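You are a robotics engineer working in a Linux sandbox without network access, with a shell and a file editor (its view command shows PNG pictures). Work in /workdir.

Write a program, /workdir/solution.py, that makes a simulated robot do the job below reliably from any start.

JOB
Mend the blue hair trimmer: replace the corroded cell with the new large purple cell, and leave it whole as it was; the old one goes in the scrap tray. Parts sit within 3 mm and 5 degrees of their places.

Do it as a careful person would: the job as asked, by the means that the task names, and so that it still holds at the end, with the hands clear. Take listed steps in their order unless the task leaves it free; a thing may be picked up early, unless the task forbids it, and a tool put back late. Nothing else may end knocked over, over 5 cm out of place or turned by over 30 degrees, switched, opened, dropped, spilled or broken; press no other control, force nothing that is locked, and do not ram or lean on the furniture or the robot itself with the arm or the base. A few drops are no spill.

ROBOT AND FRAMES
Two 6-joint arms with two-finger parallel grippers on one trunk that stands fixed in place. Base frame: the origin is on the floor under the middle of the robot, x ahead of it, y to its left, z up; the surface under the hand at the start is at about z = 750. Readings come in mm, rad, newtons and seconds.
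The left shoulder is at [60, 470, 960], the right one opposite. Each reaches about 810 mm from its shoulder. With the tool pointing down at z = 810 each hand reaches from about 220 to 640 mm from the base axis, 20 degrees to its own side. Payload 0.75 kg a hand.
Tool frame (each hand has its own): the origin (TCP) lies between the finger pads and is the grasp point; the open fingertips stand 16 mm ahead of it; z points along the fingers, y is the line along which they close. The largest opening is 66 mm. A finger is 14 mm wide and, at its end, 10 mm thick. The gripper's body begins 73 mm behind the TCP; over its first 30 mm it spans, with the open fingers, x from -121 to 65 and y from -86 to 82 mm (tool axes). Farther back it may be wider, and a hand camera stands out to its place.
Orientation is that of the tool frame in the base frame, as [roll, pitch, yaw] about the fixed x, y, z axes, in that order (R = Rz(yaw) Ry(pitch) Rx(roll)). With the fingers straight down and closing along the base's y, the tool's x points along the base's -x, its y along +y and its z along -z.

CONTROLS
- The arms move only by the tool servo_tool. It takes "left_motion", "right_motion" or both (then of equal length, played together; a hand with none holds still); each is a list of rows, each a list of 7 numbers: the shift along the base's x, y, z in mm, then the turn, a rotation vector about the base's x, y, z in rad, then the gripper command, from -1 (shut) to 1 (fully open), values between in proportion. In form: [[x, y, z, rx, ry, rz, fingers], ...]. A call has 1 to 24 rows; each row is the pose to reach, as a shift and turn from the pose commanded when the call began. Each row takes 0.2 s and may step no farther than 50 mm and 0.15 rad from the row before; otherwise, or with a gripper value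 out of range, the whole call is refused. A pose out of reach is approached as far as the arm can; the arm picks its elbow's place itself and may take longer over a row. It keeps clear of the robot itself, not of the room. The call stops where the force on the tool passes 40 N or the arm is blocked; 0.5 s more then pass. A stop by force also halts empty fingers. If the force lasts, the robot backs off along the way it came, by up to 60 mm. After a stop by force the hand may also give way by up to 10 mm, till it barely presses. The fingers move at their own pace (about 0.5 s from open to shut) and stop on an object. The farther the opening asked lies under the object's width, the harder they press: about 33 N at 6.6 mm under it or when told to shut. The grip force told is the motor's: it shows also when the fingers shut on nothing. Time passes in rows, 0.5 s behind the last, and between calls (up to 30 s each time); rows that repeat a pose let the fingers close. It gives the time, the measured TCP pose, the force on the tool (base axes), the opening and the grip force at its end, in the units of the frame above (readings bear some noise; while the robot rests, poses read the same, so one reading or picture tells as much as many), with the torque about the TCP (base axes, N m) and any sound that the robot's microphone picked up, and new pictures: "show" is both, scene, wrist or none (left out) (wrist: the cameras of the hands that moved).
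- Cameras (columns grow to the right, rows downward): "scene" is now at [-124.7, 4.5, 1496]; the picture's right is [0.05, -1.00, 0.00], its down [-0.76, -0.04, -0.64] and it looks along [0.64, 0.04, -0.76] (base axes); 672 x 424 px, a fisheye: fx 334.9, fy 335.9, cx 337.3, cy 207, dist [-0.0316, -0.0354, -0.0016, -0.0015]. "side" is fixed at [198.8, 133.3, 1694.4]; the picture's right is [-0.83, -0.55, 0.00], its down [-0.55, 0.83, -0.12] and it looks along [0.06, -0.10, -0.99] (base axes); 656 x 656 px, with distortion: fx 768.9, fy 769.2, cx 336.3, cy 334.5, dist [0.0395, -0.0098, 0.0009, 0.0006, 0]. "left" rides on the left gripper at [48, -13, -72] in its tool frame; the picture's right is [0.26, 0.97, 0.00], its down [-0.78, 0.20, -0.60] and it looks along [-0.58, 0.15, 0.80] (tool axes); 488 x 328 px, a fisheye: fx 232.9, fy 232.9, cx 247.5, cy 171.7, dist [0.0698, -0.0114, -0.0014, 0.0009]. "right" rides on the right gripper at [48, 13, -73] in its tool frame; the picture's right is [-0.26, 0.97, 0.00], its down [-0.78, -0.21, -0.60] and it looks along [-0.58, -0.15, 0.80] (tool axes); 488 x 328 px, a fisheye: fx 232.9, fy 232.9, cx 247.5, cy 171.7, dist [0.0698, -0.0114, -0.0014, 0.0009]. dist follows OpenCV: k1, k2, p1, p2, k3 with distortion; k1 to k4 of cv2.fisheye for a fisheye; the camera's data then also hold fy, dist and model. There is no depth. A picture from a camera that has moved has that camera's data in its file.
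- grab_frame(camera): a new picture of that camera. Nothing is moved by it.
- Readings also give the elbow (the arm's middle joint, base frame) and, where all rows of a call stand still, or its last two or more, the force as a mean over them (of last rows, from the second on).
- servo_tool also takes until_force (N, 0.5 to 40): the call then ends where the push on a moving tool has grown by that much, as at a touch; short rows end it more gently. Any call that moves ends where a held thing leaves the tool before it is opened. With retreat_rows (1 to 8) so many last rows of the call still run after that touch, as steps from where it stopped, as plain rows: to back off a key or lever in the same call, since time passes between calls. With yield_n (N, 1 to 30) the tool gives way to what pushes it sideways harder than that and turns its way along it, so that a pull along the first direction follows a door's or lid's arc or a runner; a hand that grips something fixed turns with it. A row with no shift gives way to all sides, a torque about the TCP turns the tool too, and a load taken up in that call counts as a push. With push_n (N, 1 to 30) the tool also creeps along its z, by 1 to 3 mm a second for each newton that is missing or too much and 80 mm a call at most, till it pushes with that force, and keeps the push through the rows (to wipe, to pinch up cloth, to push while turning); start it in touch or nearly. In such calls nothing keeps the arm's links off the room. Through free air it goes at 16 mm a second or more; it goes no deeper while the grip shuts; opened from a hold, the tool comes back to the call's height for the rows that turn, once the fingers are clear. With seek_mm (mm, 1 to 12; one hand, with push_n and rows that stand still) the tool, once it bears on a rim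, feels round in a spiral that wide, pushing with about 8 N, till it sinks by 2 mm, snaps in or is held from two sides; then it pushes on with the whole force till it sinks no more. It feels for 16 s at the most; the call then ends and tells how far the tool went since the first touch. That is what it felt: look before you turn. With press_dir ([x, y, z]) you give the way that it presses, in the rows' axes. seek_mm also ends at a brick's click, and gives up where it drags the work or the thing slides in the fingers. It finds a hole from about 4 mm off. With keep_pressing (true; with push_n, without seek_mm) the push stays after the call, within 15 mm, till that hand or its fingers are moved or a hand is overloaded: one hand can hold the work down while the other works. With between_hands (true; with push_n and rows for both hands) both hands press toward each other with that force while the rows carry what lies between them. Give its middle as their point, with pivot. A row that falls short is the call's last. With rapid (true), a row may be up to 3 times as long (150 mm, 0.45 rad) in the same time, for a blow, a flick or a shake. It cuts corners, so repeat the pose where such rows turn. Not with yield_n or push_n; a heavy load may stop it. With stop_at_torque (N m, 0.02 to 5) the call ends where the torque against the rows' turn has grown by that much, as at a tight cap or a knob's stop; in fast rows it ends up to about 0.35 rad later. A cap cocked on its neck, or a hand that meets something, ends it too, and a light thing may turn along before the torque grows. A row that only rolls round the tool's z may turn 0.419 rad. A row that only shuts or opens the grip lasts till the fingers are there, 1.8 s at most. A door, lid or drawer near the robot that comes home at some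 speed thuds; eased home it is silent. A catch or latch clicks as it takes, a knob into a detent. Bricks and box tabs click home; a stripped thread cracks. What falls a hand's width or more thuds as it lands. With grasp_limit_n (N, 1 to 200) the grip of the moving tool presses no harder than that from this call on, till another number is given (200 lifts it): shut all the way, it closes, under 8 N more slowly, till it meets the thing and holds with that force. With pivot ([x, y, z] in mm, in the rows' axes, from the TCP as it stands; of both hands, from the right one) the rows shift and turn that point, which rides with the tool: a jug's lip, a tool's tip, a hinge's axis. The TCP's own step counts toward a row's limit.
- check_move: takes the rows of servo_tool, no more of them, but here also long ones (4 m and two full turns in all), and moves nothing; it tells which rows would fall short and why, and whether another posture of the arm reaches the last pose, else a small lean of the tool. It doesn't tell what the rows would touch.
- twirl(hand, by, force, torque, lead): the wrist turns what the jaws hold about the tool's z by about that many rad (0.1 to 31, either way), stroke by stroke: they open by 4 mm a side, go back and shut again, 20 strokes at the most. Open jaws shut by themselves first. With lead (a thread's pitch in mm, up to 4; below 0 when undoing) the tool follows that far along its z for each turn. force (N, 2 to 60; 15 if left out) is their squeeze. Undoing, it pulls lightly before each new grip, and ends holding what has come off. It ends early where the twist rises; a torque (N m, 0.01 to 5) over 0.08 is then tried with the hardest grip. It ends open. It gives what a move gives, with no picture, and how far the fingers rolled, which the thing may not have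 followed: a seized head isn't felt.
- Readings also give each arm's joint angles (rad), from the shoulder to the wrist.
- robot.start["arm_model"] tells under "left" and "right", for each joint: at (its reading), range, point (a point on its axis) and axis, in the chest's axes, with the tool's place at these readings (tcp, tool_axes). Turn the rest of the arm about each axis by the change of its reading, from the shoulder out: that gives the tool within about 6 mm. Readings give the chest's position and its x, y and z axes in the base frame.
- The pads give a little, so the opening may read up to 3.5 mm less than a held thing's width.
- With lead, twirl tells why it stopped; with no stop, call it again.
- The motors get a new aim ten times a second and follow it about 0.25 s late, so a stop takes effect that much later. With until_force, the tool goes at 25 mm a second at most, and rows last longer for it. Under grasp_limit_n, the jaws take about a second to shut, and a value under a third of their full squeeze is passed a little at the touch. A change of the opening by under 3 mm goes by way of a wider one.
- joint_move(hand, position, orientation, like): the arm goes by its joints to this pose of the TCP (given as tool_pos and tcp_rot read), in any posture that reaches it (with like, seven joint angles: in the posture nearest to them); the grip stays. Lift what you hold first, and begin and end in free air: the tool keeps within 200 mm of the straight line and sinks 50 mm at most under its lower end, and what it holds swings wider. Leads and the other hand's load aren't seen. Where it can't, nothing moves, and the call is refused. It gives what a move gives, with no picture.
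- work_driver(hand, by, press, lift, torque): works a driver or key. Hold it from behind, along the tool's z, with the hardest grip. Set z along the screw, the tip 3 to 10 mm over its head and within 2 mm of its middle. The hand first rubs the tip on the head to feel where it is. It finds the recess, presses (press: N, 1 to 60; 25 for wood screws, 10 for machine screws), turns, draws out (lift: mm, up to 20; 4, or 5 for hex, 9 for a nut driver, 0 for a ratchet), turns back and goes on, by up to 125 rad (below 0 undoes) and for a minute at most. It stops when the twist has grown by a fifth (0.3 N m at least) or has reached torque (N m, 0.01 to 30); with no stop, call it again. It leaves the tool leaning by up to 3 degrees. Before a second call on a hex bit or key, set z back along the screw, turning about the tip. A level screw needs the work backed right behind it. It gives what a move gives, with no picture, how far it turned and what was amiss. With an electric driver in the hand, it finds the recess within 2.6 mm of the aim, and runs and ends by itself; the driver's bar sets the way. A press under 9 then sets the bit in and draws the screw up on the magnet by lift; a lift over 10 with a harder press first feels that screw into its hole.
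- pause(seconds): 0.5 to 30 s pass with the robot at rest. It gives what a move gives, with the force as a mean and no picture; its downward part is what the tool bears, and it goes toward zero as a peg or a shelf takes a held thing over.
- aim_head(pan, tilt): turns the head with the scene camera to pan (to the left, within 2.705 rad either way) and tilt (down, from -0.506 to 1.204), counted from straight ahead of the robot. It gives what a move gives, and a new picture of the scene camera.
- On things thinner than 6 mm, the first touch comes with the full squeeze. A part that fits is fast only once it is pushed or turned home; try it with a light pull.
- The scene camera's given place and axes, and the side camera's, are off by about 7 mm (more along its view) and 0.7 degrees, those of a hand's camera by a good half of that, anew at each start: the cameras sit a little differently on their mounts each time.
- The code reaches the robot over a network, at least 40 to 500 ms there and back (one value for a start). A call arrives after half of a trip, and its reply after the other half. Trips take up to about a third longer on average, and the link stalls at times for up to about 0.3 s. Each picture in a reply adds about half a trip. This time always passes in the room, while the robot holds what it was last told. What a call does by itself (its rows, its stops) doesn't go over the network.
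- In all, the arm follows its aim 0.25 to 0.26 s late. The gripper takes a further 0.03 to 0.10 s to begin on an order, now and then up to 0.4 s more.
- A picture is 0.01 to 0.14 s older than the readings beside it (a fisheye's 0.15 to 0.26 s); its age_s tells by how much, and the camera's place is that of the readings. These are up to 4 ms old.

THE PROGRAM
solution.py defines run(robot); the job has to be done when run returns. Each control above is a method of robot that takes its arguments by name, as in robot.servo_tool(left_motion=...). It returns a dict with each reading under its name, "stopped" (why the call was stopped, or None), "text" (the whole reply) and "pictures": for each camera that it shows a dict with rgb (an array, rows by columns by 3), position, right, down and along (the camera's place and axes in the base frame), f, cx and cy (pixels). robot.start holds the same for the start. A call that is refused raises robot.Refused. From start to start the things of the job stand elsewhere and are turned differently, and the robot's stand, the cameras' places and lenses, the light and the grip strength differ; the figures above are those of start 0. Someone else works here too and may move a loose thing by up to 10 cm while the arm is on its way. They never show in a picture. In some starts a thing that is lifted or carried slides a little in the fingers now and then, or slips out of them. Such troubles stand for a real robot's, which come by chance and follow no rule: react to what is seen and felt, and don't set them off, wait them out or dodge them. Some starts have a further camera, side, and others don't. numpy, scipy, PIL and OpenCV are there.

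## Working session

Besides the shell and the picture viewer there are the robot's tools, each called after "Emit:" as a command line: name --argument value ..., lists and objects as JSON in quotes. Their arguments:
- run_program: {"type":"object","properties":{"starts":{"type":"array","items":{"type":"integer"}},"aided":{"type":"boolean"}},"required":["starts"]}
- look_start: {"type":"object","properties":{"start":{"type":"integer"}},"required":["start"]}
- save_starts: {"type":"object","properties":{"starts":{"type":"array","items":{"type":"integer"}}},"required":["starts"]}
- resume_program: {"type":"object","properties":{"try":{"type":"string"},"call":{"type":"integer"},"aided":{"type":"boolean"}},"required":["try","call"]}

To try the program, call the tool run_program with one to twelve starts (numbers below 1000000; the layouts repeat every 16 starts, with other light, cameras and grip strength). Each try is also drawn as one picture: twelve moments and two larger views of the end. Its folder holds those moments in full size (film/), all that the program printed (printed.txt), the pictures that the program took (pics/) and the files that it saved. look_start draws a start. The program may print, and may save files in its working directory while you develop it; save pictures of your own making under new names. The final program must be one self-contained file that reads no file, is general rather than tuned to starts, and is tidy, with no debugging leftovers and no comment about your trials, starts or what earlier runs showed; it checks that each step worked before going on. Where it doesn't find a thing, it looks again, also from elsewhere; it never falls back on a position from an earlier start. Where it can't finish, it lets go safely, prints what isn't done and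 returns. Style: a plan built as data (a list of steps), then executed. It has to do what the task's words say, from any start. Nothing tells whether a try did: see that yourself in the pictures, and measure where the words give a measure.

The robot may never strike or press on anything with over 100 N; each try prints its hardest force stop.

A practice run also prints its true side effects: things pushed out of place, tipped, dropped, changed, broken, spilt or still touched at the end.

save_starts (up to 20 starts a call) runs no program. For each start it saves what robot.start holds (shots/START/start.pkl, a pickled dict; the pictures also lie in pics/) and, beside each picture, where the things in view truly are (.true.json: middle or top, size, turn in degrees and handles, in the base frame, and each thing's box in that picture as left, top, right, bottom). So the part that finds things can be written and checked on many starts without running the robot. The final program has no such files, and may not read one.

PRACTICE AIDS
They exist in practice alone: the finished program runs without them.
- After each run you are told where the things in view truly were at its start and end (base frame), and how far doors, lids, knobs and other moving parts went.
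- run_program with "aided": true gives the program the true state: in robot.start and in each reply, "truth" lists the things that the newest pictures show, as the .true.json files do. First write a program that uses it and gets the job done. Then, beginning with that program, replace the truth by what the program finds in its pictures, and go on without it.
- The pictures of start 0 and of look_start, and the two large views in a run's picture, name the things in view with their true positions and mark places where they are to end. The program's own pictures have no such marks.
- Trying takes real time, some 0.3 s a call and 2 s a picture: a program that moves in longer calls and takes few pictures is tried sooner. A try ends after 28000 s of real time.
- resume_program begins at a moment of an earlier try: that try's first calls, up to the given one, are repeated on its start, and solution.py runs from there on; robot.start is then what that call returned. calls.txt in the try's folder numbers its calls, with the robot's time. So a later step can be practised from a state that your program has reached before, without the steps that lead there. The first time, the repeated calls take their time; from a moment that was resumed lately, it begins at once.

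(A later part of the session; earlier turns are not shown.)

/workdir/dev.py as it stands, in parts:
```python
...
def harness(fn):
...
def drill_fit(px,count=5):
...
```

```bash
cd /workdir && cat src/h_hand.py
```

```text
# ---------------------------------------------------------------- hands

HOVER = 80.0
CARRY_HEIGHT = 45.0
EMPTY_WIDTH = 10.0


# frame: the tool's pose in the thing's frame; opening: before closing; width: as read when holding;
# cost: how much less it is liked; roll: by how much the thing has to roll into the closing fingers;
# route: tool poses, in the frame of the thing's goal, that turn it over on the way there.
class Grasp(namedtuple("Grasp", "frame opening width cost roll route", defaults=(0.0, 0.0, ()))):
    @property
    def aim(self):
        """The tool's pose in the thing's frame before the fingers close."""
        return turned(self.frame, (self.roll, 0, 0), transform(self.frame, FINGERTIPS - (0, 0, 4)))


class Hand(Arm):
    """An arm with its camera and with what it holds."""

    def __init__(self, rig, side):
        super().__init__(rig, side)
        self.given_mount = inverse(self.read_pose) @ View(rig.reply["pictures"][side]).pose
        self.mount, self.mount_samples = self.given_mount, []
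        self.load = self.grasp = self.held = None
        outward = 1 if side == "left" else -1
        self.rest = tool_pose((270, 400 * outward, 960), -0.4 * outward)
        self.parked = False

    def send(self, commands):
        self.parked = False
        super().send(commands)
        if self.load and self.width < EMPTY_WIDTH:
            raise Failure(f"the {self.load.name} has slipped out of the fingers")

    def look(self, at_load=False):
        """A picture from the hand, with the camera's corrected pose and with what is in the way masked."""
        view = self.rig.picture(self.side)
        if self.width > 60 and len(self.mount_samples) < 7:
            self.measure_mount(view)
        view.pose = self.pose @ self.mount
        for hand in self.rig.hands:
            if apart(self.pose, hand.pose)[0] < 200:
                for finger in finger_solids(hand.width):
                    view.hide(finger, hand.pose)
        if self.load and not at_load:
            view.hide(Solid(self.load.shape.hull), self.pose @ self.held)
        return view

    def measure_mount(self, view):
        """Where the camera really sits, from where it sees the fingertips."""
        result = best_fit(view, finger_edges(self.width), inverse(self.given_mount),
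                          (4, 4, 4, 0.003, 0.003, 0.003), lattice((12, 9, 12), (1.5, 1.5, 1.5)))
        if result.share > 0.7:
            self.mount_samples.append(difference(self.given_mount, inverse(result.seen)))
            self.mount = moved(self.given_mount, np.median(self.mount_samples, axis=0))

    def match(self, view, thing, frame):
        """Fit a thing's shape to a picture near a pose."""
        tilt = self.rig.belief.tilt_doubt(self) + 0.015 + 0.1 * thing.askew
        roll = 0.001 if thing.shape.round else tilt
        shifts = lattice((20, 20, 18 if thing.askew else 6), (2, 2, 6))
        result = best_fit(view, thing.shape.edges, inverse(view.pose) @ frame, (20, 20, 8, roll, tilt, 0.1),
                          shifts, np.radians([-7, -3.5, 0, 3.5, 7]))
        return result._replace(share=0.0) if other_cell(view, thing.shape, result.seen) else result

    def find(self, thing, view=None, earlier=0):
        """Look for a thing where it was, then round about. Finding it also corrects the readings.

        What is found is averaged with so many earlier looks, if it agrees with them.
        """
        view = view or self.look()
        self.rig.belief.drift(self)
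        best = self.match(view, thing, thing.pose)
        if best.share < 0.8 and (thing.shape.round or not thing.askew):
            for frame in itertools.chain(*sightings(view, thing.shape, 2)):
                distance, turn = apart(thing.pose, frame)
                if distance < 150:
                    result = self.match(view, thing, frame)
                    best = result if result.share > best.share + (0.05 if turn < 1.5 else 0.18) else best
        self.rig.note(self, view, thing, best)
        if best.share < 0.6:
            return False
        found = view.pose @ best.seen
        distance, turn = apart(thing.pose, found)
        if distance > 30 or turn > 0.25:
            thing.put(found)
        thing.lost = False
        self.rig.belief.update(self, thing, found, best.information, 1 / (1 + earlier * (distance < 8)))
        return True

    def study(self, thing):
        """Work out from three sides how the cover or the closed trimmer has fallen."""
        start, views = self.pose, [self.look()]
        for angle in (0.45, -0.45):
            path = self.level_path(self.pose, turned(start, thing.pose[:3, 0] * angle, thing.pose[:3, 3]))
            if path:
                self.follow(path)
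                views.append(self.look())
        thing.put(fallen_pose(views, thing.shape, thing.pose))
        return self.find(thing, views[-1])

    def track(self, thing, tolerance, sure=True):
        """See that a thing still lies within so many mm of where it was taken to be."""
        before = thing.pose
        if not self.find(thing) and sure:
            thing.lost = True
            raise Failure(f"the {thing.name} isn't where it was")
        distance, turn = apart(before, thing.pose)
        if distance > tolerance or turn > 0.35:
            raise Failure(f"the {thing.name} lies elsewhere")

    def check_load(self):
        """Measure how the held thing sits in the fingers; False if that can't be made out."""
        view = self.look(at_load=True)
        roll = 0.001 if self.load.shape.round else 0.03
        result = best_fit(view, self.load.shape.edges, inverse(self.mount) @ self.held,
                          (10, 2, 6, roll, 0.15, 0.03), lattice((14, 2, 8), (2, 2, 2)))
        self.rig.note(self, view, self.load, result)
        if result.share >= 0.5:
            self.held = self.mount @ result.seen
        return result.share >= 0.5

    def confirm_load(self):
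        if not self.check_load():
            raise Failure(f"the {self.load.name} doesn't sit in the fingers as it should")

    def hover(self, target):
        """Go, open, from anywhere to a pose over the bench."""
        self.rise()
        self.grip(FULL_OPENING)
        self.swing(target)

    def rise(self):
        """Get clear of the things on the bench: up, then back along the fingers."""
        lacking = BENCH_Z + 52 - self.pose[2, 3]
        if lacking > 3:
            self.line(drawn_up(self.pose, lacking), step=8)
        lacking = BENCH_Z + 90 - self.pose[2, 3]
        if lacking > 10 and self.margin(backed(self.pose, lacking + 10)) > 0:
            self.line(backed(self.pose, lacking + 10))

    def park(self):
        if not self.parked:
            if self.pose[2, 3] < BENCH_Z + 140:
                self.hover(self.rest)
            self.jump(self.rest)
            self.parked = True

    def approach(self, thing, frame, opening):
        """Bring the tool to a pose in a thing's frame, looking at the thing all the way down."""
        self.hover(backed(thing.pose @ frame, HOVER))
        self.track(thing, 35)
        self.grip(opening)
        self.line(drawn_up(thing.pose @ frame, 30))
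        self.track(thing, 15)
        self.line(drawn_up(thing.pose @ frame, 24))
        self.settle(drawn_up(thing.pose @ frame, 22))
        self.line(thing.pose @ frame, step=6)

    def take(self, thing, grasp):
        """Close the fingers on a thing."""
        try:
            self.approach(thing, grasp.aim, grasp.opening)
            self.track(thing, 8, sure=False)
            self.settle(thing.pose @ grasp.aim)
            self.rig.tell(self, "at grasp", thing.pose @ grasp.aim)
            if (self.pose - thing.pose @ grasp.aim)[2, 3] > 3 + 3 * thing.askew:
                raise Hindered(f"the fingers don't get round the {thing.name}")
        except Hindered:
            self.rig.snags.append(thing.pose @ grasp.aim)
            raise
        self.grip(0)
        self.rig.tell(self, "gripped", thing.pose @ grasp.aim)
        if abs(self.width - grasp.width) > 2.5:
            thing.lost = True
            raise Failure(f"the fingers didn't close on the {thing.name}")
        thing.put(thing.pose, 4)

    def adopt(self, thing, grasp):
        """From now on a thing goes with the fingers."""
        self.load, self.grasp, self.held, thing.pose = thing, grasp, inverse(grasp.frame), None

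    def pick_up(self, thing, grasp):
        self.take(thing, grasp)
        self.adopt(thing, grasp)
        self.line(raised(self.pose, CARRY_HEIGHT), step=10)
        self.check_load()

    def carry(self, place):
        """Take the held thing to a pose, keeping it level."""
        path = self.level_path(self.pose, place @ inverse(self.held))
        if path is None:
            raise Failure(f"the {self.load.name} can't be carried there")
        self.follow(path)

    def sight(self, target, places):
        """Carry the held thing to places in the frame of another thing, and see from there where that lies."""
        for _ in range(3):
            before, seen = target.pose, 0
            for place in places:
                if self.margin(target.pose @ place @ inverse(self.held)) > 0.01:
                    self.carry(target.pose @ place)
                    seen += self.find(target, earlier=seen)
                if apart(before, target.pose)[0] > 30:
                    break
            else:
                if seen:
                    return
                break
        target.lost = True
        raise Failure(f"the {target.name} isn't where it was")

    def lower(self, place, heights, give):
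        """Let the held thing down by steps until it falls behind by so many mm; gives its height over a pose."""
        target = place @ inverse(self.held)
        for height in heights:
            self.line(raised(target, height), step=8)
            self.rig.tell(self, f"lower {height}", target)
            if self.pose[2, 3] - target[2, 3] - height > give:
                break
        return self.pose[2, 3] - target[2, 3]

    def push_home(self, most_force):
        """Press down harder and harder, until a step past the snap or up to so many newtons."""
        for _ in range(most_force // 4):
            snapped = self.rig.snapped
            self.press(4)
            self.rig.tell(self, "press", self.pose)
            if snapped:
                break

    def let_go(self, clearance=12.0):
        """Stop pressing, open by so many mm, and rise."""
        self.load = None
        self.relax()
        self.grip(min(max(self.opening, self.width + clearance), FULL_OPENING))
        self.rise()

    def put_down(self, goal):
        """Bring the held thing to a pose and leave it there."""
        try:
            (self.turn_over if self.grasp.route else self.set_down)(goal)
        except Hindered:
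            self.rig.taken.append(goal[:2, 3])
            raise

    def set_down(self, goal, askew=False):
        """Let the held thing down until it rests, let go, and see it lie there."""
        thing = self.load
        self.carry(raised(goal, CARRY_HEIGHT))
        measured = self.check_load()
        heights = (14, 7, 3, -1, -5, -9, -13)
        if self.lower(goal, heights if measured else (35, 28, 21) + heights, 3) > 11 and measured:
            self.line(raised(goal @ inverse(self.held), CARRY_HEIGHT))
            raise Hindered(f"something is in the way of the {thing.name}")
        thing.lost, thing.askew = not measured, askew or not measured
        thing.put(goal, 5)
        self.let_go()
        if measured:
            self.track(thing, 50)

    def turn_over(self, goal):
        """Lead the held cover along the route that lays it the right way up."""
        cover, tools = self.load, [goal @ tool for tool in self.grasp.route]
        self.carry(tools[0] @ self.held)
        self.follow(tools[1:])
        self.rig.tell(self, "turned over", tools[-1])
        cover.askew = cover.lost = True
        cover.put(goal)
        self.let_go()

    def shove(self, thing, touch, way, force):
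        """Move the shut fingertips a level way from a pose at a thing, pressing down with so many newtons."""
        self.approach(thing, touch, 0)
        self.settle(thing.pose @ touch)
        thing.lost = True
        self.press(force)
        end = self.pose[:3, 3] + way
        for _ in range(2):
            rest = (end - self.pose[:3, 3]) * (1, 1, 0)
            self.send([shifted(self.command, rest * share) for share in np.linspace(0, 1, int(norm(rest) / 4) + 2)])
        self.rig.tell(self, "dragged", shifted(thing.pose @ touch, way))
        self.let_go()
        thing.put(shifted(thing.pose, way))


class Rig:
    """The robot, its latest readings, and what it has heard and felt.

    snapped: whether a part has snapped in; taken: places where something was in the way of a held thing;
    snags: tool poses that a hand didn't get to.
    """

    def __init__(self, robot):
        self.robot = robot
        self.reply = robot.start
        self.snapped = False
        self.taken, self.snags = [], []
        self.belief = Belief()
        self.hands = [Hand(self, "left"), Hand(self, "right")]

    def call(self, name, **arguments):
        self.reply = self.listen(getattr(self.robot, name)(**arguments))
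        return self.reply

    def picture(self, camera):
        return View(self.listen(self.robot.grab_frame(camera=camera))["pictures"][camera])

    def listen(self, reply):
        self.snapped |= "snap" in str(reply.get("heard"))
        return reply

    def note(self, *details):
        pass

    def tell(self, *details):
        pass
```

```bash
cd /workdir && cat dev.py && cat g.sh && cat build.py
```

```text
import glob,pickle,sys,os,traceback,time
for _f in sorted(glob.glob('/workdir/src/*.py')): exec(compile(open(_f).read(),_f,'exec'),globals())
job_run=run
np.set_printoptions(precision=1,suppress=True,linewidth=190)
def _slim(r):
    if not r.get('pictures'): return r
    return {**r,'pictures':{c:{**p,'rgb':p['rgb'].astype(np.uint8)} for c,p in r['pictures'].items()}}
class Proxy:
    def __init__(s,r): s._r=r; s.start=r.start; s.Refused=r.Refused; s.log=[]; s.last=r.start
    def __getattr__(s,n):
        def f(**k):
            r=getattr(s._r,n)(**k); s.log.append((n,k,r))
            if 't' in r: s.last=r
            if r.get('heard') or r.get('stopped') or 'out of reach' in r['text']:
                print(f'[{len(s.log)}] !! t={r.get("t")}',[x for x in r['text'].split('\n') if not x.startswith(('left_','right_','t:','chest','head')) and 'joints allow' not in x])
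            return r
        return f
    def truth(s,name):
        for r in [l[2] for l in s.log[::-1]]+[s.start]:
            for t in r.get('truth') or []:
                if t['name']==name and 'centre' in t: return t
def tell(rig,arm,tag='',target=None):
    r=rig.reply; n=len(rig.robot.log)
    if tag=='plan':
        g=target.grasp; print(f"[{n}] plan {arm.side[0]} cost {target.cost:.1f} grasp {g.frame[:3,3]} axis {g.frame[:3,2]*10} roll {g.roll} goal {target.goal[:3,3]} {np.degrees(yaw_of(target.goal)):.0f}"); return
    e=difference(target,arm.pose); T=getattr(rig,'frame',None)
    ax=rotation(UP*(yaw_of(target)+math.pi))
    print(f"[{n}] {tag} {arm.side[0]} t={r['t']} e={e[:3]@ax} {np.degrees(e[3:])@ax} F={np.array(arm.reading('force'))@ax} w={arm.width} m={arm.margin(arm.pose):.2f}")
Rig.tell=tell
def harness(fn):
    def run(robot):
        px=Proxy(robot); old=sys.stdout; sys.stdout=open('out.txt','w',buffering=1); err=None; t0=time.time()
        try: fn(px)
        except Exception: err=traceback.format_exc(); print(err)
        print('END calls',len(px.log),'t',px.last['t'],'real',round(time.time()-t0),'cpu',round(time.process_time()))
        sys.stdout=old
        pickle.dump((px.start,px.log),open('log.pkl','wb')); pickle.dump(NOTES,open('notes.pkl','wb'))
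        L=open('out.txt').read().split('\n')
        print('\n'.join(f'{k}'+(f' x{n}' if n>1 else '') for k,g in itertools.groupby(l[:110] for l in L if l.startswith(('Trouble','Done','Not done','END'))) for n in [len(list(g))]))
        if err: print(err[-700:])
    return run
def overlay(v,feats,seen,s=2,im=None,gamma=0.6):
    if im is None: im=cv2.resize((255*(v.rgb/255)**gamma).astype(np.uint8),None,fx=s,fy=s,interpolation=cv2.INTER_CUBIC)
    P,N,T=edge_points(v,feats,seen)
    if len(P)==0: return im
    px=v.project(transform(seen,P)); o,w=match_edges(v,px,N,T,2.5)
    for p,oo,ww in zip(px,o,w):
        q=np.round(((p+.5)*s-.5)).astype(int); im[max(q[1],0):q[1]+2,max(q[0],0):q[0]+2]=(0,255,0) if ww>.2 and abs(oo)<1.2 else (255,0,0)
    return im
NOTES=[]
def shape_name(t): return 'closed' if t.shape is CLOSED else 'loaded' if t.shape is LOADED else 'empty' if t.shape is EMPTY else t.name.split()[0]
def _note(rig,arm,view,thing,res):
    seen,share,count=res[:3]; nm=shape_name(thing)
    n=len(rig.robot.log); f=view.pose@seen
    if thing is arm.load:
        d=difference(np.eye(4),inverse(arm.held)@arm.mount@seen); print(f'[{n}] held {arm.side[0]} {nm} {share:.2f}/{count} d={d[:3]} {np.degrees(d[3:])} w={arm.width}')
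    else:
        d=difference(np.eye(4),inverse(thing.pose)@f); print(f'[{n}] see {arm.side[0]} {nm} {share:.2f}/{count} at {f[:3,3]} {np.degrees(yaw_of(f)):.1f} d={d[:3]} {np.degrees(d[3:])} err={arm.offset} {np.degrees(rotation_vector(arm.turn))}')
    os.makedirs('ov',exist_ok=True); cv2.imwrite(f'ov/{n:03d}_{nm}.jpg',overlay(view,thing.shape.edges,seen)[...,::-1])
    NOTES.append(dict(n=n,hand=arm.side,name=nm,seen=seen,share=share,count=count,mount=arm.mount,vp=view.pose,hidden=np.packbits(view.hidden>0),held=thing is arm.load,prior=thing.pose))
Rig.note=_note
_attempt=Job.attempt
def attempt(job,step):
    robot=job.rig.robot; job.rig.robot=None; n=len(robot.log)
    shp=job.trimmer.shape; job.trimmer.shape=shape_name(job.trimmer)
    pickle.dump(job,open(f'ck_{step.__name__}.pkl','wb')); job.rig.robot=robot; job.trimmer.shape=shp
    print(f'STEP {step.__name__} log {n} t {job.rig.reply["t"]}')
    return _attempt(job,step)
Job.attempt=attempt
def resume(px,path,stepname):
    job=pickle.load(open(f'/workdir/runs/{path}/ck_{stepname}.pkl','rb')); job.rig.robot=px; job.rig.reply={**job.rig.reply,**px.start}
    job.trimmer.shape={'closed':CLOSED,'loaded':LOADED,'empty':EMPTY}[job.trimmer.shape]
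    names=[s.__name__ for _,s in PLAN]
    for name,step in PLAN[names.index(stepname):]:
        if not job.attempt(step): job.attempt(Job.clear_hands); print('Not done',name); return
    print('Done')
def commands_at(path,n):
    start,log=pickle.load(open(f'/workdir/runs/{path}/log.pkl','rb'))
    P=lambda r,s: pose(r[s+'_tool_pos'],Rotation.from_euler('xyz',r[s+'_tcp_rot']).as_matrix())
    c={s:P(start,s) for s in ('left','right')}; op={}
    for name,k,r in log[:n]:
        for s in c:
            if name=='servo_tool' and s+'_motion' in k: c[s]=moved(c[s],np.array(k[s+'_motion'][-1][:6])); op[s]=(k[s+'_motion'][-1][6]+1)*33
            if name=='joint_move' and k['hand']==s: c[s]=pose(k['position'],Rotation.from_euler('xyz',k['orientation']).as_matrix())
            if r.get('stopped'): c[s]=P(r,s)
    return c,op
def truth_line(px,tag,names=('purple','shell','cover')):
    r=px.grab_frame(camera='scene')
    print('Done',tag,[(t['name'][6:12],t['centre'],t.get('yaw'),t.get('tilt')) for t in r.get('truth',[]) if any(k in t['name'] for k in names) and 'centre' in t])
def tru(px,name):
    t=px.truth(name)
    return f"{[int(v) for v in t['centre']]} y{t.get('yaw')} t{t.get('tilt')}" if t else '?'
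def drop(hand,way):
    w=hand.width; g=lambda o: float(np.clip(2*o/66-1,-1,1))
    rows=[[*map(float,way*k),0,0,0,g(o)] for k,o in ((1,0),(2,w+10),(3,w+10),(3,w+10),(3,w+10))]
    r=hand.rig.call('servo_tool',**{hand.side+'_motion':rows}); hand.command=shifted(hand.command,way*3)
    if r['stopped']: hand.command=hand.read_pose
    load,hand.load=hand.load,None; hand.send([hand.command]*4); hand.load=load
def recover(job,step):
    for attempt in range(ATTEMPTS):
        try: job.clear_hands(); step(); return True
        except (Failure,job.rig.robot.Refused) as f: print(f'Trouble: {f}')
    return False
def flips():
    out=[]
    for end in (1,-1):
        for lean in (0.55,0.4):
            g=overturning_grasp(end,lean); out.append(g._replace(route=g.route[:23]))
    return out
def drill_cover(px,count=8,flip=(3,)):
    rng=np.random.default_rng(int(abs(px.start['left_tool_pos'][0]*1000))+SEED)
    job=Job(px); cover=job.cover; job.attempt(Job.survey); job.attempt(Job.take_cover_off)
    edge=2.5*ndimage.distance_transform_edt(job.bare)
    for i in range(count):
        for _ in range(100):
            off=flat_pose(rng.uniform(-60,60),rng.uniform(-50,50),rng.uniform(-0.4,0.4),0); a=rng.uniform(0,6.28); way=np.array([math.cos(a),math.sin(a),0])*12
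            if at_points(edge,(job.trimmer.pose@off)[:3,3]+3*way)>70: break
        try:
            job.need(job.trimmer); goal=job.trimmer.pose@off
            if i in flip and not cover.seated:
                sp=[(c+(max(70-at_points(edge,p[:3,3]),0)),p) for c,p in job.spots(cover,cover.pose)[::3]]
                tr=job.pick_up_for(cover,flips(),sp); tr.hand.put_down(tr.goal)
            else:
                if i%2==0:
                    side=rng.choice((1,-1)); way=way*0.1
                    if at_points(edge,transform(job.trimmer.pose,(0,side*70,0)))<25: side=-side
                    goal=job.trimmer.pose@pose((rng.uniform(-45,60),side*rng.uniform(16,24),-22))@turned(pose(),(-side*rng.uniform(0.45,0.7),0,0),(0,0,19))
                if cover.seated: job.pull_off(cover); hand=job.right
                else: hand=job.pick_up_for(cover,COVER_GRASPS,[(0,raised(goal,45*(i%2==0)))]).hand
                if i%2==0: hand.carry(raised(goal,70))
                hand.carry(raised(shifted(goal,-way*2.5),CARRY_HEIGHT)); drop(hand,way)
        except Failure as f: print('Trouble: drill',f)
        n=len(px.log); print(f'DROP {i} [{n}] off {off[:2,3]} -> {tru(px,"blue trimmer cover")} shell {tru(px,"large trimmer shell")}')
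        ok=recover(job,lambda:job.lay_aside(cover))
        print(f'{"Done" if ok else "Not done"} {i} calls {len(px.log)-n} {tru(px,"blue trimmer cover")} seated {cover.seated}')
        if not ok: break
SEED=0
_tell=Rig.tell
def tell2(rig,arm,tag='',target=None):
    if tag=='plan':
        g=target.grasp; kind='over' if len(g.route) else 'wide'
        print(f"[{len(rig.robot.log)}] plan {arm.side[0]} {kind} cost {target.cost:.1f} at {transform(g.frame,FINGERTIPS)} axis {g.frame[:3,2]*10} roll {g.roll} open {g.opening} goal {target.goal[:2,3]} {np.degrees(yaw_of(target.goal)):.0f}")
    else: _tell(rig,arm,tag,target)
Rig.tell=tell2
_study=Hand.study
def study(hand,thing):
    ok=_study(hand,thing); print(f'[{len(hand.rig.robot.log)}] STUDY {ok} {transform(thing.pose,thing.shape.middle)} rpy {np.degrees(Rotation.from_matrix(thing.pose[:3,:3]).as_euler("xyz"))} true {tru(hand.rig.robot,"blue trimmer cover")}'); return ok
Hand.study=study
def load_job(px,path,stepname):
    job=pickle.load(open(f'/workdir/runs/{path}/ck_{stepname}.pkl','rb')); job.rig.robot=px; job.rig.reply={**job.rig.reply,**px.start}
    job.trimmer.shape={'closed':CLOSED,'loaded':LOADED,'empty':EMPTY}[job.trimmer.shape]
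    for t in (job.cover,):
        t.shape=COVER
    job.cover.fitting=COVER_FITTING; job.old_cell.fitting=job.new_cell.fitting=CELL_FITTING
    return job
def drill_fit(px,count=5):
    rng=np.random.default_rng(int(abs(px.start['left_tool_pos'][0]*1000))+SEED)
    job=Job(px); cover=job.cover; job.attempt(Job.survey); job.attempt(Job.take_cover_off)
    sight=Hand.sight; OFF=[0,0]
    def s2(hand,target,places):
        sight(hand,target,places); target.pose=target.pose@pose((OFF[0],OFF[1],0)); OFF.append(hand)
    Hand.sight=s2
    for i,dy in enumerate(rng.permutation([-3,-2.25,-1.5,1.5,2.25,3])[:count]):
        OFF[:]=[0,dy]; print('TRY',dy)
        try:
            job.lay_aside(cover); job.need(job.trimmer); job.set_in(cover); a=job.rig.snapped
            cover.fitting=COVER_FITTING._replace(press_points=COVER_FITTING.press_points[:1]); job.press_home(cover)
            h=OFF[-1]; print(f'Done fit {h.side[0]} cam {(inverse(h.held)@h.mount)[1,3]:.0f} dy {dy} n {len(OFF)-2} ->',"hand" if a else "tips" if job.rig.snapped else "NO")
        except Failure as f: print('Trouble: drill',f); job.clear_hands()
        if i<count-1 and not job.attempt(Job.take_cover_off): break
#!/bin/bash
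grep -E "DROP|STUDY|plan|Trouble|Done|Not done|at grasp|gripped|reach|dragged|turned over|held|Error" runs/$1/out.txt | sed -n "/^DROP $2/,/one $3/p" | sed 's/ axis/ ax/; s/Trouble: /T:/; s/ (the readings.*//' | grep -v '!! .*stopped' | cut -c1-${4:-150}
import glob,re
src=''.join(open(f).read() for f in sorted(glob.glob('/workdir/src/*.py')))
src=re.sub(r'\n    def (note|tell)\(self, \*details\):\n        pass\n','',src)
src=''.join(l for l in src.splitlines(True) if not re.search(r'rig\.(note|tell)\(',l))
head=open('/workdir/header.txt').read()
open('/workdir/final.py','w').write(head+src)
print(len((head+src).splitlines()),'lines; longest',max(map(len,src.splitlines())))
```

```bash
cd /workdir && cat src/g_arm.py src/i_plan.py src/f_belief.py
```

```text
# ---------------------------------------------------------------- arms

# Joint friction and sag: how far the command leads a joint (rad) when it moves one way or the other.
LEAD_RISING = np.array([0.001, -0.005, 0.001, 0.005, 0.002, 0.001])
LEAD_FALLING = np.array([-0.001, -0.035, -0.014, -0.003, -0.005, -0.001])
JOINT_STIFFNESS = np.array([34.0, 205.0, 175.0, 8.0, 29.0, 8.0])
FULL_OPENING = 66.0
MAX_ROWS = 24
BEARING_FORCE = 14.0  # an upward force beyond what the joints' friction shows


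class Arm:
    """One arm. Poses are true ones: the readings, corrected by what its camera has seen."""

    def __init__(self, rig, side):
        self.rig, self.side = rig, side
        self.kinematics = Kinematics(rig.reply, side)
        self.command = self.read_pose
        self.opening = FULL_OPENING
        self.offset, self.turn = np.zeros(3), np.eye(3)
        self.states = rig.belief.extend(self, [5] * 3 + [0.04] * 3)
        self.last_look = self.read_pose

    def reading(self, name):
        return self.rig.reply[f"{self.side}_{name}"]

    @property
    def read_pose(self):
        return pose(self.reading("tool_pos"), Rotation.from_euler("xyz", self.reading("tcp_rot")).as_matrix())

    @property
    def pose(self):
        read = self.read_pose
        return pose(read[:3, 3] + self.offset, self.turn @ read[:3, :3])

    @property
    def width(self):
        return self.reading("width")

    def correct(self, change):
        self.offset, self.turn = self.offset + change[:3], rotation(change[3:]) @ self.turn

    def as_read(self, frame):
        return pose(frame[:3, 3] - self.offset, self.turn.T @ frame[:3, :3])

    def margin(self, frame):
        return self.kinematics.margin(self.as_read(frame))

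    def send(self, commands):
        """Play commanded poses."""
        fingers = float(np.clip(2 * self.opening / FULL_OPENING - 1, -1, 1))
        for first in range(0, len(commands), MAX_ROWS):
            part = commands[first:first + MAX_ROWS]
            rows = [[*map(float, difference(self.command, frame)), fingers] for frame in part]
            reply = self.rig.call("servo_tool", **{self.side + "_motion": rows})
            self.command = part[-1]
            if reply["stopped"] or "out of reach" in reply["text"]:
                for arm in self.rig.hands if reply["stopped"] else [self]:
                    arm.command = arm.read_pose
                reason = reply["stopped"] or f"the {self.side} arm fell short"
                raise (Failure if "held thing" in reason else Hindered)(reason)

    def lead(self):
        """How far the command is ahead of each joint now."""
        return self.kinematics.joints(self.command) - self.kinematics.joints(self.read_pose)

    def follow(self, path):
        """Pass through poses, commanding each joint ahead by what its friction takes."""
        before, lead = self.kinematics.joints(self.read_pose), self.lead()
        commands = [self.command]
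        for frame in path:
            q = self.kinematics.joints(self.as_read(frame))
            rising, falling = q - before > 0.002, q - before < -0.002
            lead = np.where(rising, LEAD_RISING, np.where(falling, LEAD_FALLING, lead))
            before = np.where(rising | falling, q, before)
            change = difference(commands[-1], self.kinematics.forward(q + lead))
            count = math.ceil(max(norm(change[:3]) / 45, norm(change[3:]) / 0.14, 1))
            commands += [moved(commands[-1], change * (i + 1) / count) for i in range(count)]
        self.send(commands[1:] + commands[-1:])

    def line(self, target, step=20.0):
        start = self.pose
        change = difference(start, target)
        count = math.ceil(max(norm(change[:3]) / step, norm(change[3:]) / 0.07, 1))
        self.follow([moved(start, change * (i + 1) / count) for i in range(count)])

    def swing(self, target):
        """Long move by the joints, in an arch over the straight line."""
        start = self.pose
        first, last = (self.kinematics.joints(self.as_read(frame)) for frame in (start, target))
        arch = min(0.3 * norm(target[:3, 3] - start[:3, 3]), 50)
        path = [start]
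        for share in np.linspace(0, 1, 201):
            read = self.kinematics.forward(first + (last - first) * share)
            frame = pose(read[:3, 3] + self.offset, self.turn @ read[:3, :3])
            height = start[2, 3] + (target[2, 3] - start[2, 3]) * share + 4 * arch * share * (1 - share)
            lifted = raised(frame, max(height - frame[2, 3], 0))
            frame = lifted if self.margin(lifted) > 0 else frame
            change = difference(path[-1], frame)
            if norm(change[:3]) > 24 or norm(change[3:]) > 0.1 or share == 1:
                path.append(frame)
        self.follow(path[1:])

    def level_path(self, start, end):
        """A path that keeps a held thing level, or None if the arm can't follow any."""
        return next((path for path in level_paths(start, end) if min(map(self.margin, path)) > 0), None)

    def settle(self, target):
        """Creep onto a pose that is already near: a joint that has stuck short is led a little more."""
        for tolerance in (0.7, 0.8, 1.0, 1.3, 1.6, 2.0, 2.4):
            miss = difference(self.pose, target)
            if norm(miss[:3]) < tolerance and norm(miss[3:]) < 0.012 * tolerance:
                return
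            if miss[2] < -1 and self.reading("force")[2] > BEARING_FORCE:
                return self.relax()
            q, lead = self.kinematics.joints(self.as_read(target)), self.lead()
            way = q - self.kinematics.joints(self.read_pose)
            lead = np.where(way > 0.001, np.maximum(lead, LEAD_RISING - 0.002),
                            np.where(way < -0.001, np.minimum(lead, LEAD_FALLING + 0.002), lead))
            self.send([self.kinematics.forward(q + lead)] * 2)

    def wind_to(self, q):
        start = self.kinematics.joints(self.command)
        self.send([self.kinematics.forward(start + (q - start) * share) for share in (0.33, 0.67, 1, 1)])

    def press(self, force):
        """Press down harder by so many newtons, by winding up each joint by its share."""
        torques = self.kinematics.torques(self.kinematics.joints(self.read_pose), -UP * force)
        self.wind_to(self.kinematics.joints(self.command) + torques / JOINT_STIFFNESS)

    def relax(self):
        """Stay in place and stop pressing."""
        self.wind_to(self.kinematics.joints(self.read_pose) + (LEAD_RISING + LEAD_FALLING) / 2)

    def grip(self, opening):
        if opening != self.opening:
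            self.opening = opening
            self.send([self.command] * 3)

    def jump(self, target):
        """Move by joint_move, which also makes the commanded pose known."""
        read = self.as_read(target)
        self.rig.call("joint_move", hand=self.side, position=read[:3, 3].tolist(),
                      orientation=Rotation.from_matrix(read[:3, :3]).as_euler("xyz").tolist())
        self.command = read


# ---------------------------------------------------------------- choosing hands, grasps and places

# The left hand holds the trimmer down while the right one pulls.
NOSE_HOLD = Grasp(tool_pose((-78, 0, 22), math.pi, 0.5), FULL_OPENING, 41.5)
COVER_PULL = Grasp(tool_pose((-14, 0, 32.5), 0, 0.5), FULL_OPENING, 45)
SIDE_HOLD = Grasp(tool_pose((-22, 0, 18.5), math.pi, 0.58), FULL_OPENING, 45)
CELL_PULL = Grasp(fingertips_at((43, 0, 7), 0, 0.25), 19, 16.4)

LEANS = [(heading, lean, 4 * abs(lean - 0.25)) for heading in (0, math.pi) for lean in (0, 0.25, 0.45)]
ROLLS = (0, -0.2, 0.2)


def grasps_across(places, z, best):
    """Grasps across the width of the cover or the trimmer, at places along it."""
    return [Grasp(fingertips_at((x, 0, z), heading, lean), opening, 2 * BODY_HALF_WIDTH(x),
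                  cost + abs(x - best) / 15 + 15 * abs(roll) + (FULL_OPENING - opening) / 5, roll)
            for x in places for heading, lean, cost in LEANS for roll in ROLLS for opening in (FULL_OPENING, 55)]


def overturning_grasp(end, lean):
    """A grasp near one end of a cover that lies on its back.

    The hand swings it on past hanging straight down, leans its far end on the bench, and lowers it about that
    end, so that it turns between the fingers.
    """
    x, foot = (68, (-59, 0, RIM_Z)) if end > 0 else (-42, (92, 0, RIM_Z))
    frame, axis = fingertips_at((x, 0, 16), 0 if end > 0 else math.pi, lean), np.array([0, -end, 0])

    def tool(pitch, slip, height):
        cover = turned(UPTURN, axis * pitch, foot)
        return raised(turned(cover @ frame, axis * slip, transform(cover, (x, 0, 21.5))), height)

    route = [tool(1.15, slip, 30) for slip in np.linspace(math.pi - 1.15, 0, 21)]
    route += [tool(1.15, 0, height) for height in (20, 10, 0)]
    route += [tool(pitch, np.interp(pitch, (0, 0.8, 1.15), (2.2, 0.35, 0)), np.interp(pitch, (0, 0.8), (4, -8)))
              for pitch in np.linspace(1.15, 0, 25)]
    return Grasp(frame, FULL_OPENING, 2 * BODY_HALF_WIDTH(x), route=route)


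TRIMMER_GRASPS = grasps_across((-20, 5, 30), 4.5, 5)
COVER_GRASPS = grasps_across((-44, -12, 12, 36, 66), 16, 12)
OVERTURNING_GRASPS = [overturning_grasp(end, lean) for end in (1, -1) for lean in (0.4, 0.55)]
# Fingers that lean toward the plus end grip farther from it, to clear the ribs of the cell's cradle.
CELL_GRASPS = [Grasp(fingertips_at((-8 + 13 * lean * bool(heading), 0, -4), heading, lean), opening, 16.4,
                     cost + 15 * abs(roll) + (32 - opening) / 3, roll)
               for roll in ROLLS for heading, lean, cost in LEANS for opening in (32, 25)]

# How a part goes into the trimmer. seat: its pose there; fitted, bare: the trimmer's shape with and without it;
# hold, hold_force: how the trimmer is held down while the part is pulled off by the grasp pull; grasps: for
# picking it up loose; lookout: where to hold it to see past it; shifts: sideways, to try if it doesn't snap;
# clearance: how far the fingers can open at the seat; press_points: where the fingertips may press it home,
# clear of the switch.
Fitting = namedtuple("Fitting", "seat fitted bare hold hold_force pull grasps lookout shifts clearance press_points")
COVER_FITTING = Fitting(pose(), CLOSED, LOADED, NOSE_HOLD, 8, COVER_PULL, COVER_GRASPS, (0, 66, 32), (1.5, -1.5, 0),
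                        12, [(30, 0, 27), (-28, 0, 27), (65, 0, 27)])
CELL_FITTING = Fitting(CELL_SEAT, LOADED, EMPTY, SIDE_HOLD, 15, CELL_PULL, CELL_GRASPS, (0, 26, 26), (),
                       2.2, [(52, 0, 22), (38, 0, 22), (66, 0, 22)])
PUSH_FORCE = 12
DRAG_FORCE = 9
GRIPPER_BODY = [(-118, 0, -80), (62, 0, -73), (0, 86, -73), (0, -86, -73), (50, 0, -170)]

Transfer = namedtuple("Transfer", "cost hand grasp goal")


def strain(hand, tool, least_margin=0.03):
    """The cost of working at a tool pose close to the arm's limits."""
    margin = hand.margin(tool) if transform(tool, GRIPPER_BODY)[:, 2].min() > BENCH_Z + 10 else -1
    if margin > least_margin:
        margin = min(margin, hand.margin(raised(tool, CARRY_HEIGHT)), hand.margin(backed(tool, HOVER)))
    return (max(0.25 - margin, 0) / 0.08) ** 2 if margin > least_margin else math.inf


def finger_ends(tool, opening):
    return transform(tool, [(3, side * (opening / 2 + 6), 16) for side in (1, -1)])


def blocks(tool, opening, room):
    """How much speaks against a tool pose: a finger on another thing of the job, and each snag near it."""
    ends, changes = finger_ends(tool, opening), [difference(tool, snag) for snag in room.snags]
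    return (int(((at_points(room.clear, ends) < 7) & (ends[:, 2] < BENCH_Z + 14)).any())
            + sum(norm(change[:3]) < (35 if norm(change[3:]) < 0.15 else 10) for change in changes))


def overhang(tool, room):
    """The cost of having the gripper's body low over anything but free bench."""
    body = transform(tool, GRIPPER_BODY)
    lowness = np.clip((BENCH_Z + 85 - body[:, 2]) / 50, 0, 1)
    return lowness @ np.square(np.clip(16 - at_points(room.free, body), 0, 45) / 15)


def crowding(tool, opening, room):
    """The cost of having the fingers or the gripper's body close to the bench or to other things."""
    ends = finger_ends(tool, opening)
    heights = ends[:, 2] - BENCH_Z
    lacking = np.clip(16 - at_points(room.free, ends), 0, 30) * (heights < 22)
    sunk = np.maximum(5 * abs(tool[2, 1]) - heights, 0)
    return (np.square(lacking / 8).sum() + np.square(sunk).sum() + overhang(tool, room)
            + 30 * blocks(tool, opening, room))


def cheapest_transfer(starts, goals, room, extra=lambda goal: 0.0):
    """The cheapest way to take a thing from one of (cost, hand, grasp, tool pose) to one of (cost, pose).

    `extra` is a further cost of a goal that takes longer to work out.
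    """
    best = Transfer(math.inf, None, None, None)
    starts = sorted(starts, key=lambda start: start[0])
    for goal_cost, goal in sorted(goals, key=lambda goal: goal[0]):
        if goal_cost + starts[0][0] >= best.cost:
            break
        goal_cost += extra(goal)
        for start_cost, hand, grasp, tool in starts:
            if goal_cost + start_cost >= best.cost:
                break
            cost = goal_cost + start_cost
            arrival, *working = grasp.route[::6] or [raised(grasp.frame, CARRY_HEIGHT), grasp.frame]
            for frame in working:
                if cost < best.cost:
                    cost += strain(hand, goal @ frame) / len(working) + overhang(goal @ frame, room)
            if cost < best.cost and hand.level_path(raised(tool, CARRY_HEIGHT), goal @ arrival):
                best = Transfer(cost, hand, grasp, goal)
    return best


def ways_to_take(hands, frame, grasps, room):
    """(cost, hand, grasp, tool pose) for a thing that lies at a pose."""
    for grasp in grasps:
        tool = frame @ grasp.aim
        for hand in hands:
            yield grasp.cost + strain(hand, tool) + crowding(tool, grasp.opening, room), hand, grasp, tool


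def way_held(hand):
    """The like for what a hand holds already."""
    return [(0.0, hand, hand.grasp._replace(frame=inverse(hand.held)), raised(hand.pose, -CARRY_HEIGHT))]


# ---------------------------------------------------------------- where things are

class Thing:
    """A thing of the job. Its pose is None while it is held or sits in the trimmer."""

    def __init__(self, belief, name, shape):
        self.belief, self.name, self.shape = belief, name, shape
        self.states = belief.extend(self, [1] * 6)
        self.pose = None
        self.askew = self.lost = False

    def correct(self, change):
        if self.pose is not None:
            self.pose = moved(self.pose, change)

    def put(self, frame, doubt=15.0):
        """Take the thing to lie at a pose, give or take so many mm; flat on the bench unless it is askew."""
        self.pose = frame if self.askew else flat_pose(*frame[:2, 3], yaw_of(frame), self.shape.rest_z)
        loose = float(self.askew)
        self.belief.forget(self.states, (doubt, doubt, 10 * loose, 0.1 * loose, 0.1 * loose, doubt * 0.005))


class Belief:
    """Kalman filter over the errors of the arms' readings and the poses of the things."""

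    def __init__(self):
        self.covariance = np.zeros((0, 0))
        self.owners = []

    def extend(self, owner, spread):
        self.owners.append(owner)
        first = len(self.covariance)
        self.covariance = linalg.block_diag(self.covariance, np.diag(np.square(spread)))
        return np.arange(first, first + len(spread))

    def forget(self, states, spread):
        self.covariance[states, :] = self.covariance[:, states] = 0
        self.loosen(states, spread)

    def loosen(self, states, spread):
        self.covariance[states, states] += np.square(spread)

    def tilt_doubt(self, owner):
        return math.sqrt(self.covariance[owner.states[3:5], owner.states[3:5]].max())

    def drift(self, arm):
        """The errors change with the arm's posture."""
        change = difference(arm.last_look, arm.read_pose)
        way, angle = norm(change[:3]), min(norm(change[3:]), 1.5)
        self.loosen(arm.states, [0.6 + 0.008 * way + 5 * angle] * 3 + [0.002 + 4e-5 * way + 0.025 * angle] * 3)
        arm.last_look = arm.read_pose

    def update(self, arm, thing, found, information, share):
        """Take in a pose at which an arm's camera has found a thing, making a share of the correction."""
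        axes = linalg.block_diag(found[:3, :3], found[:3, :3])
        noise = np.linalg.inv(information / 2 + np.diag([1e-4] * 3 + [1.0] * 3))
        noise += np.diag(np.square(thing.shape.doubt))
        noise = axes @ noise @ axes.T
        slopes = np.zeros((6, len(self.covariance)))
        slopes[:, arm.states] = -np.eye(6)
        slopes[:3, arm.states[3:]] = np.cross(np.eye(3), found[:3, 3] - arm.pose[:3, 3])
        slopes[:, thing.states] = np.eye(6)
        miss = difference(thing.pose, found)
        for states, spread in ((thing.states, (10, 10, 0, 0, 0, 0.1)), (arm.states, [5] * 3 + [0.03] * 3),
                               (None, None)):
            weight = np.linalg.inv(slopes @ self.covariance @ slopes.T + noise)
            if states is None or miss @ weight @ miss < 14:
                break
            self.loosen(states, spread)
        gain = self.covariance @ slopes.T @ weight
        self.covariance -= gain @ slopes @ self.covariance
        self.covariance = (self.covariance + self.covariance.T) / 2
        change = share * gain @ miss
        for owner in self.owners:
            owner.correct(change[owner.states])
```

```bash
cd /workdir && cat > solution.py <<'EOF'
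import sys; sys.path.insert(0,'/workdir')
import dev
run=dev.harness(lambda px: dev.drill_fit(px,4))
EOF
sed -i 's/rng.permutation(\[-3,-2.25,-1.5,1.5,2.25,3\])/rng.permutation([-3.7,-3,3,3.7])/' dev.py; python -c "import dev"
```

```text
(no output)
```

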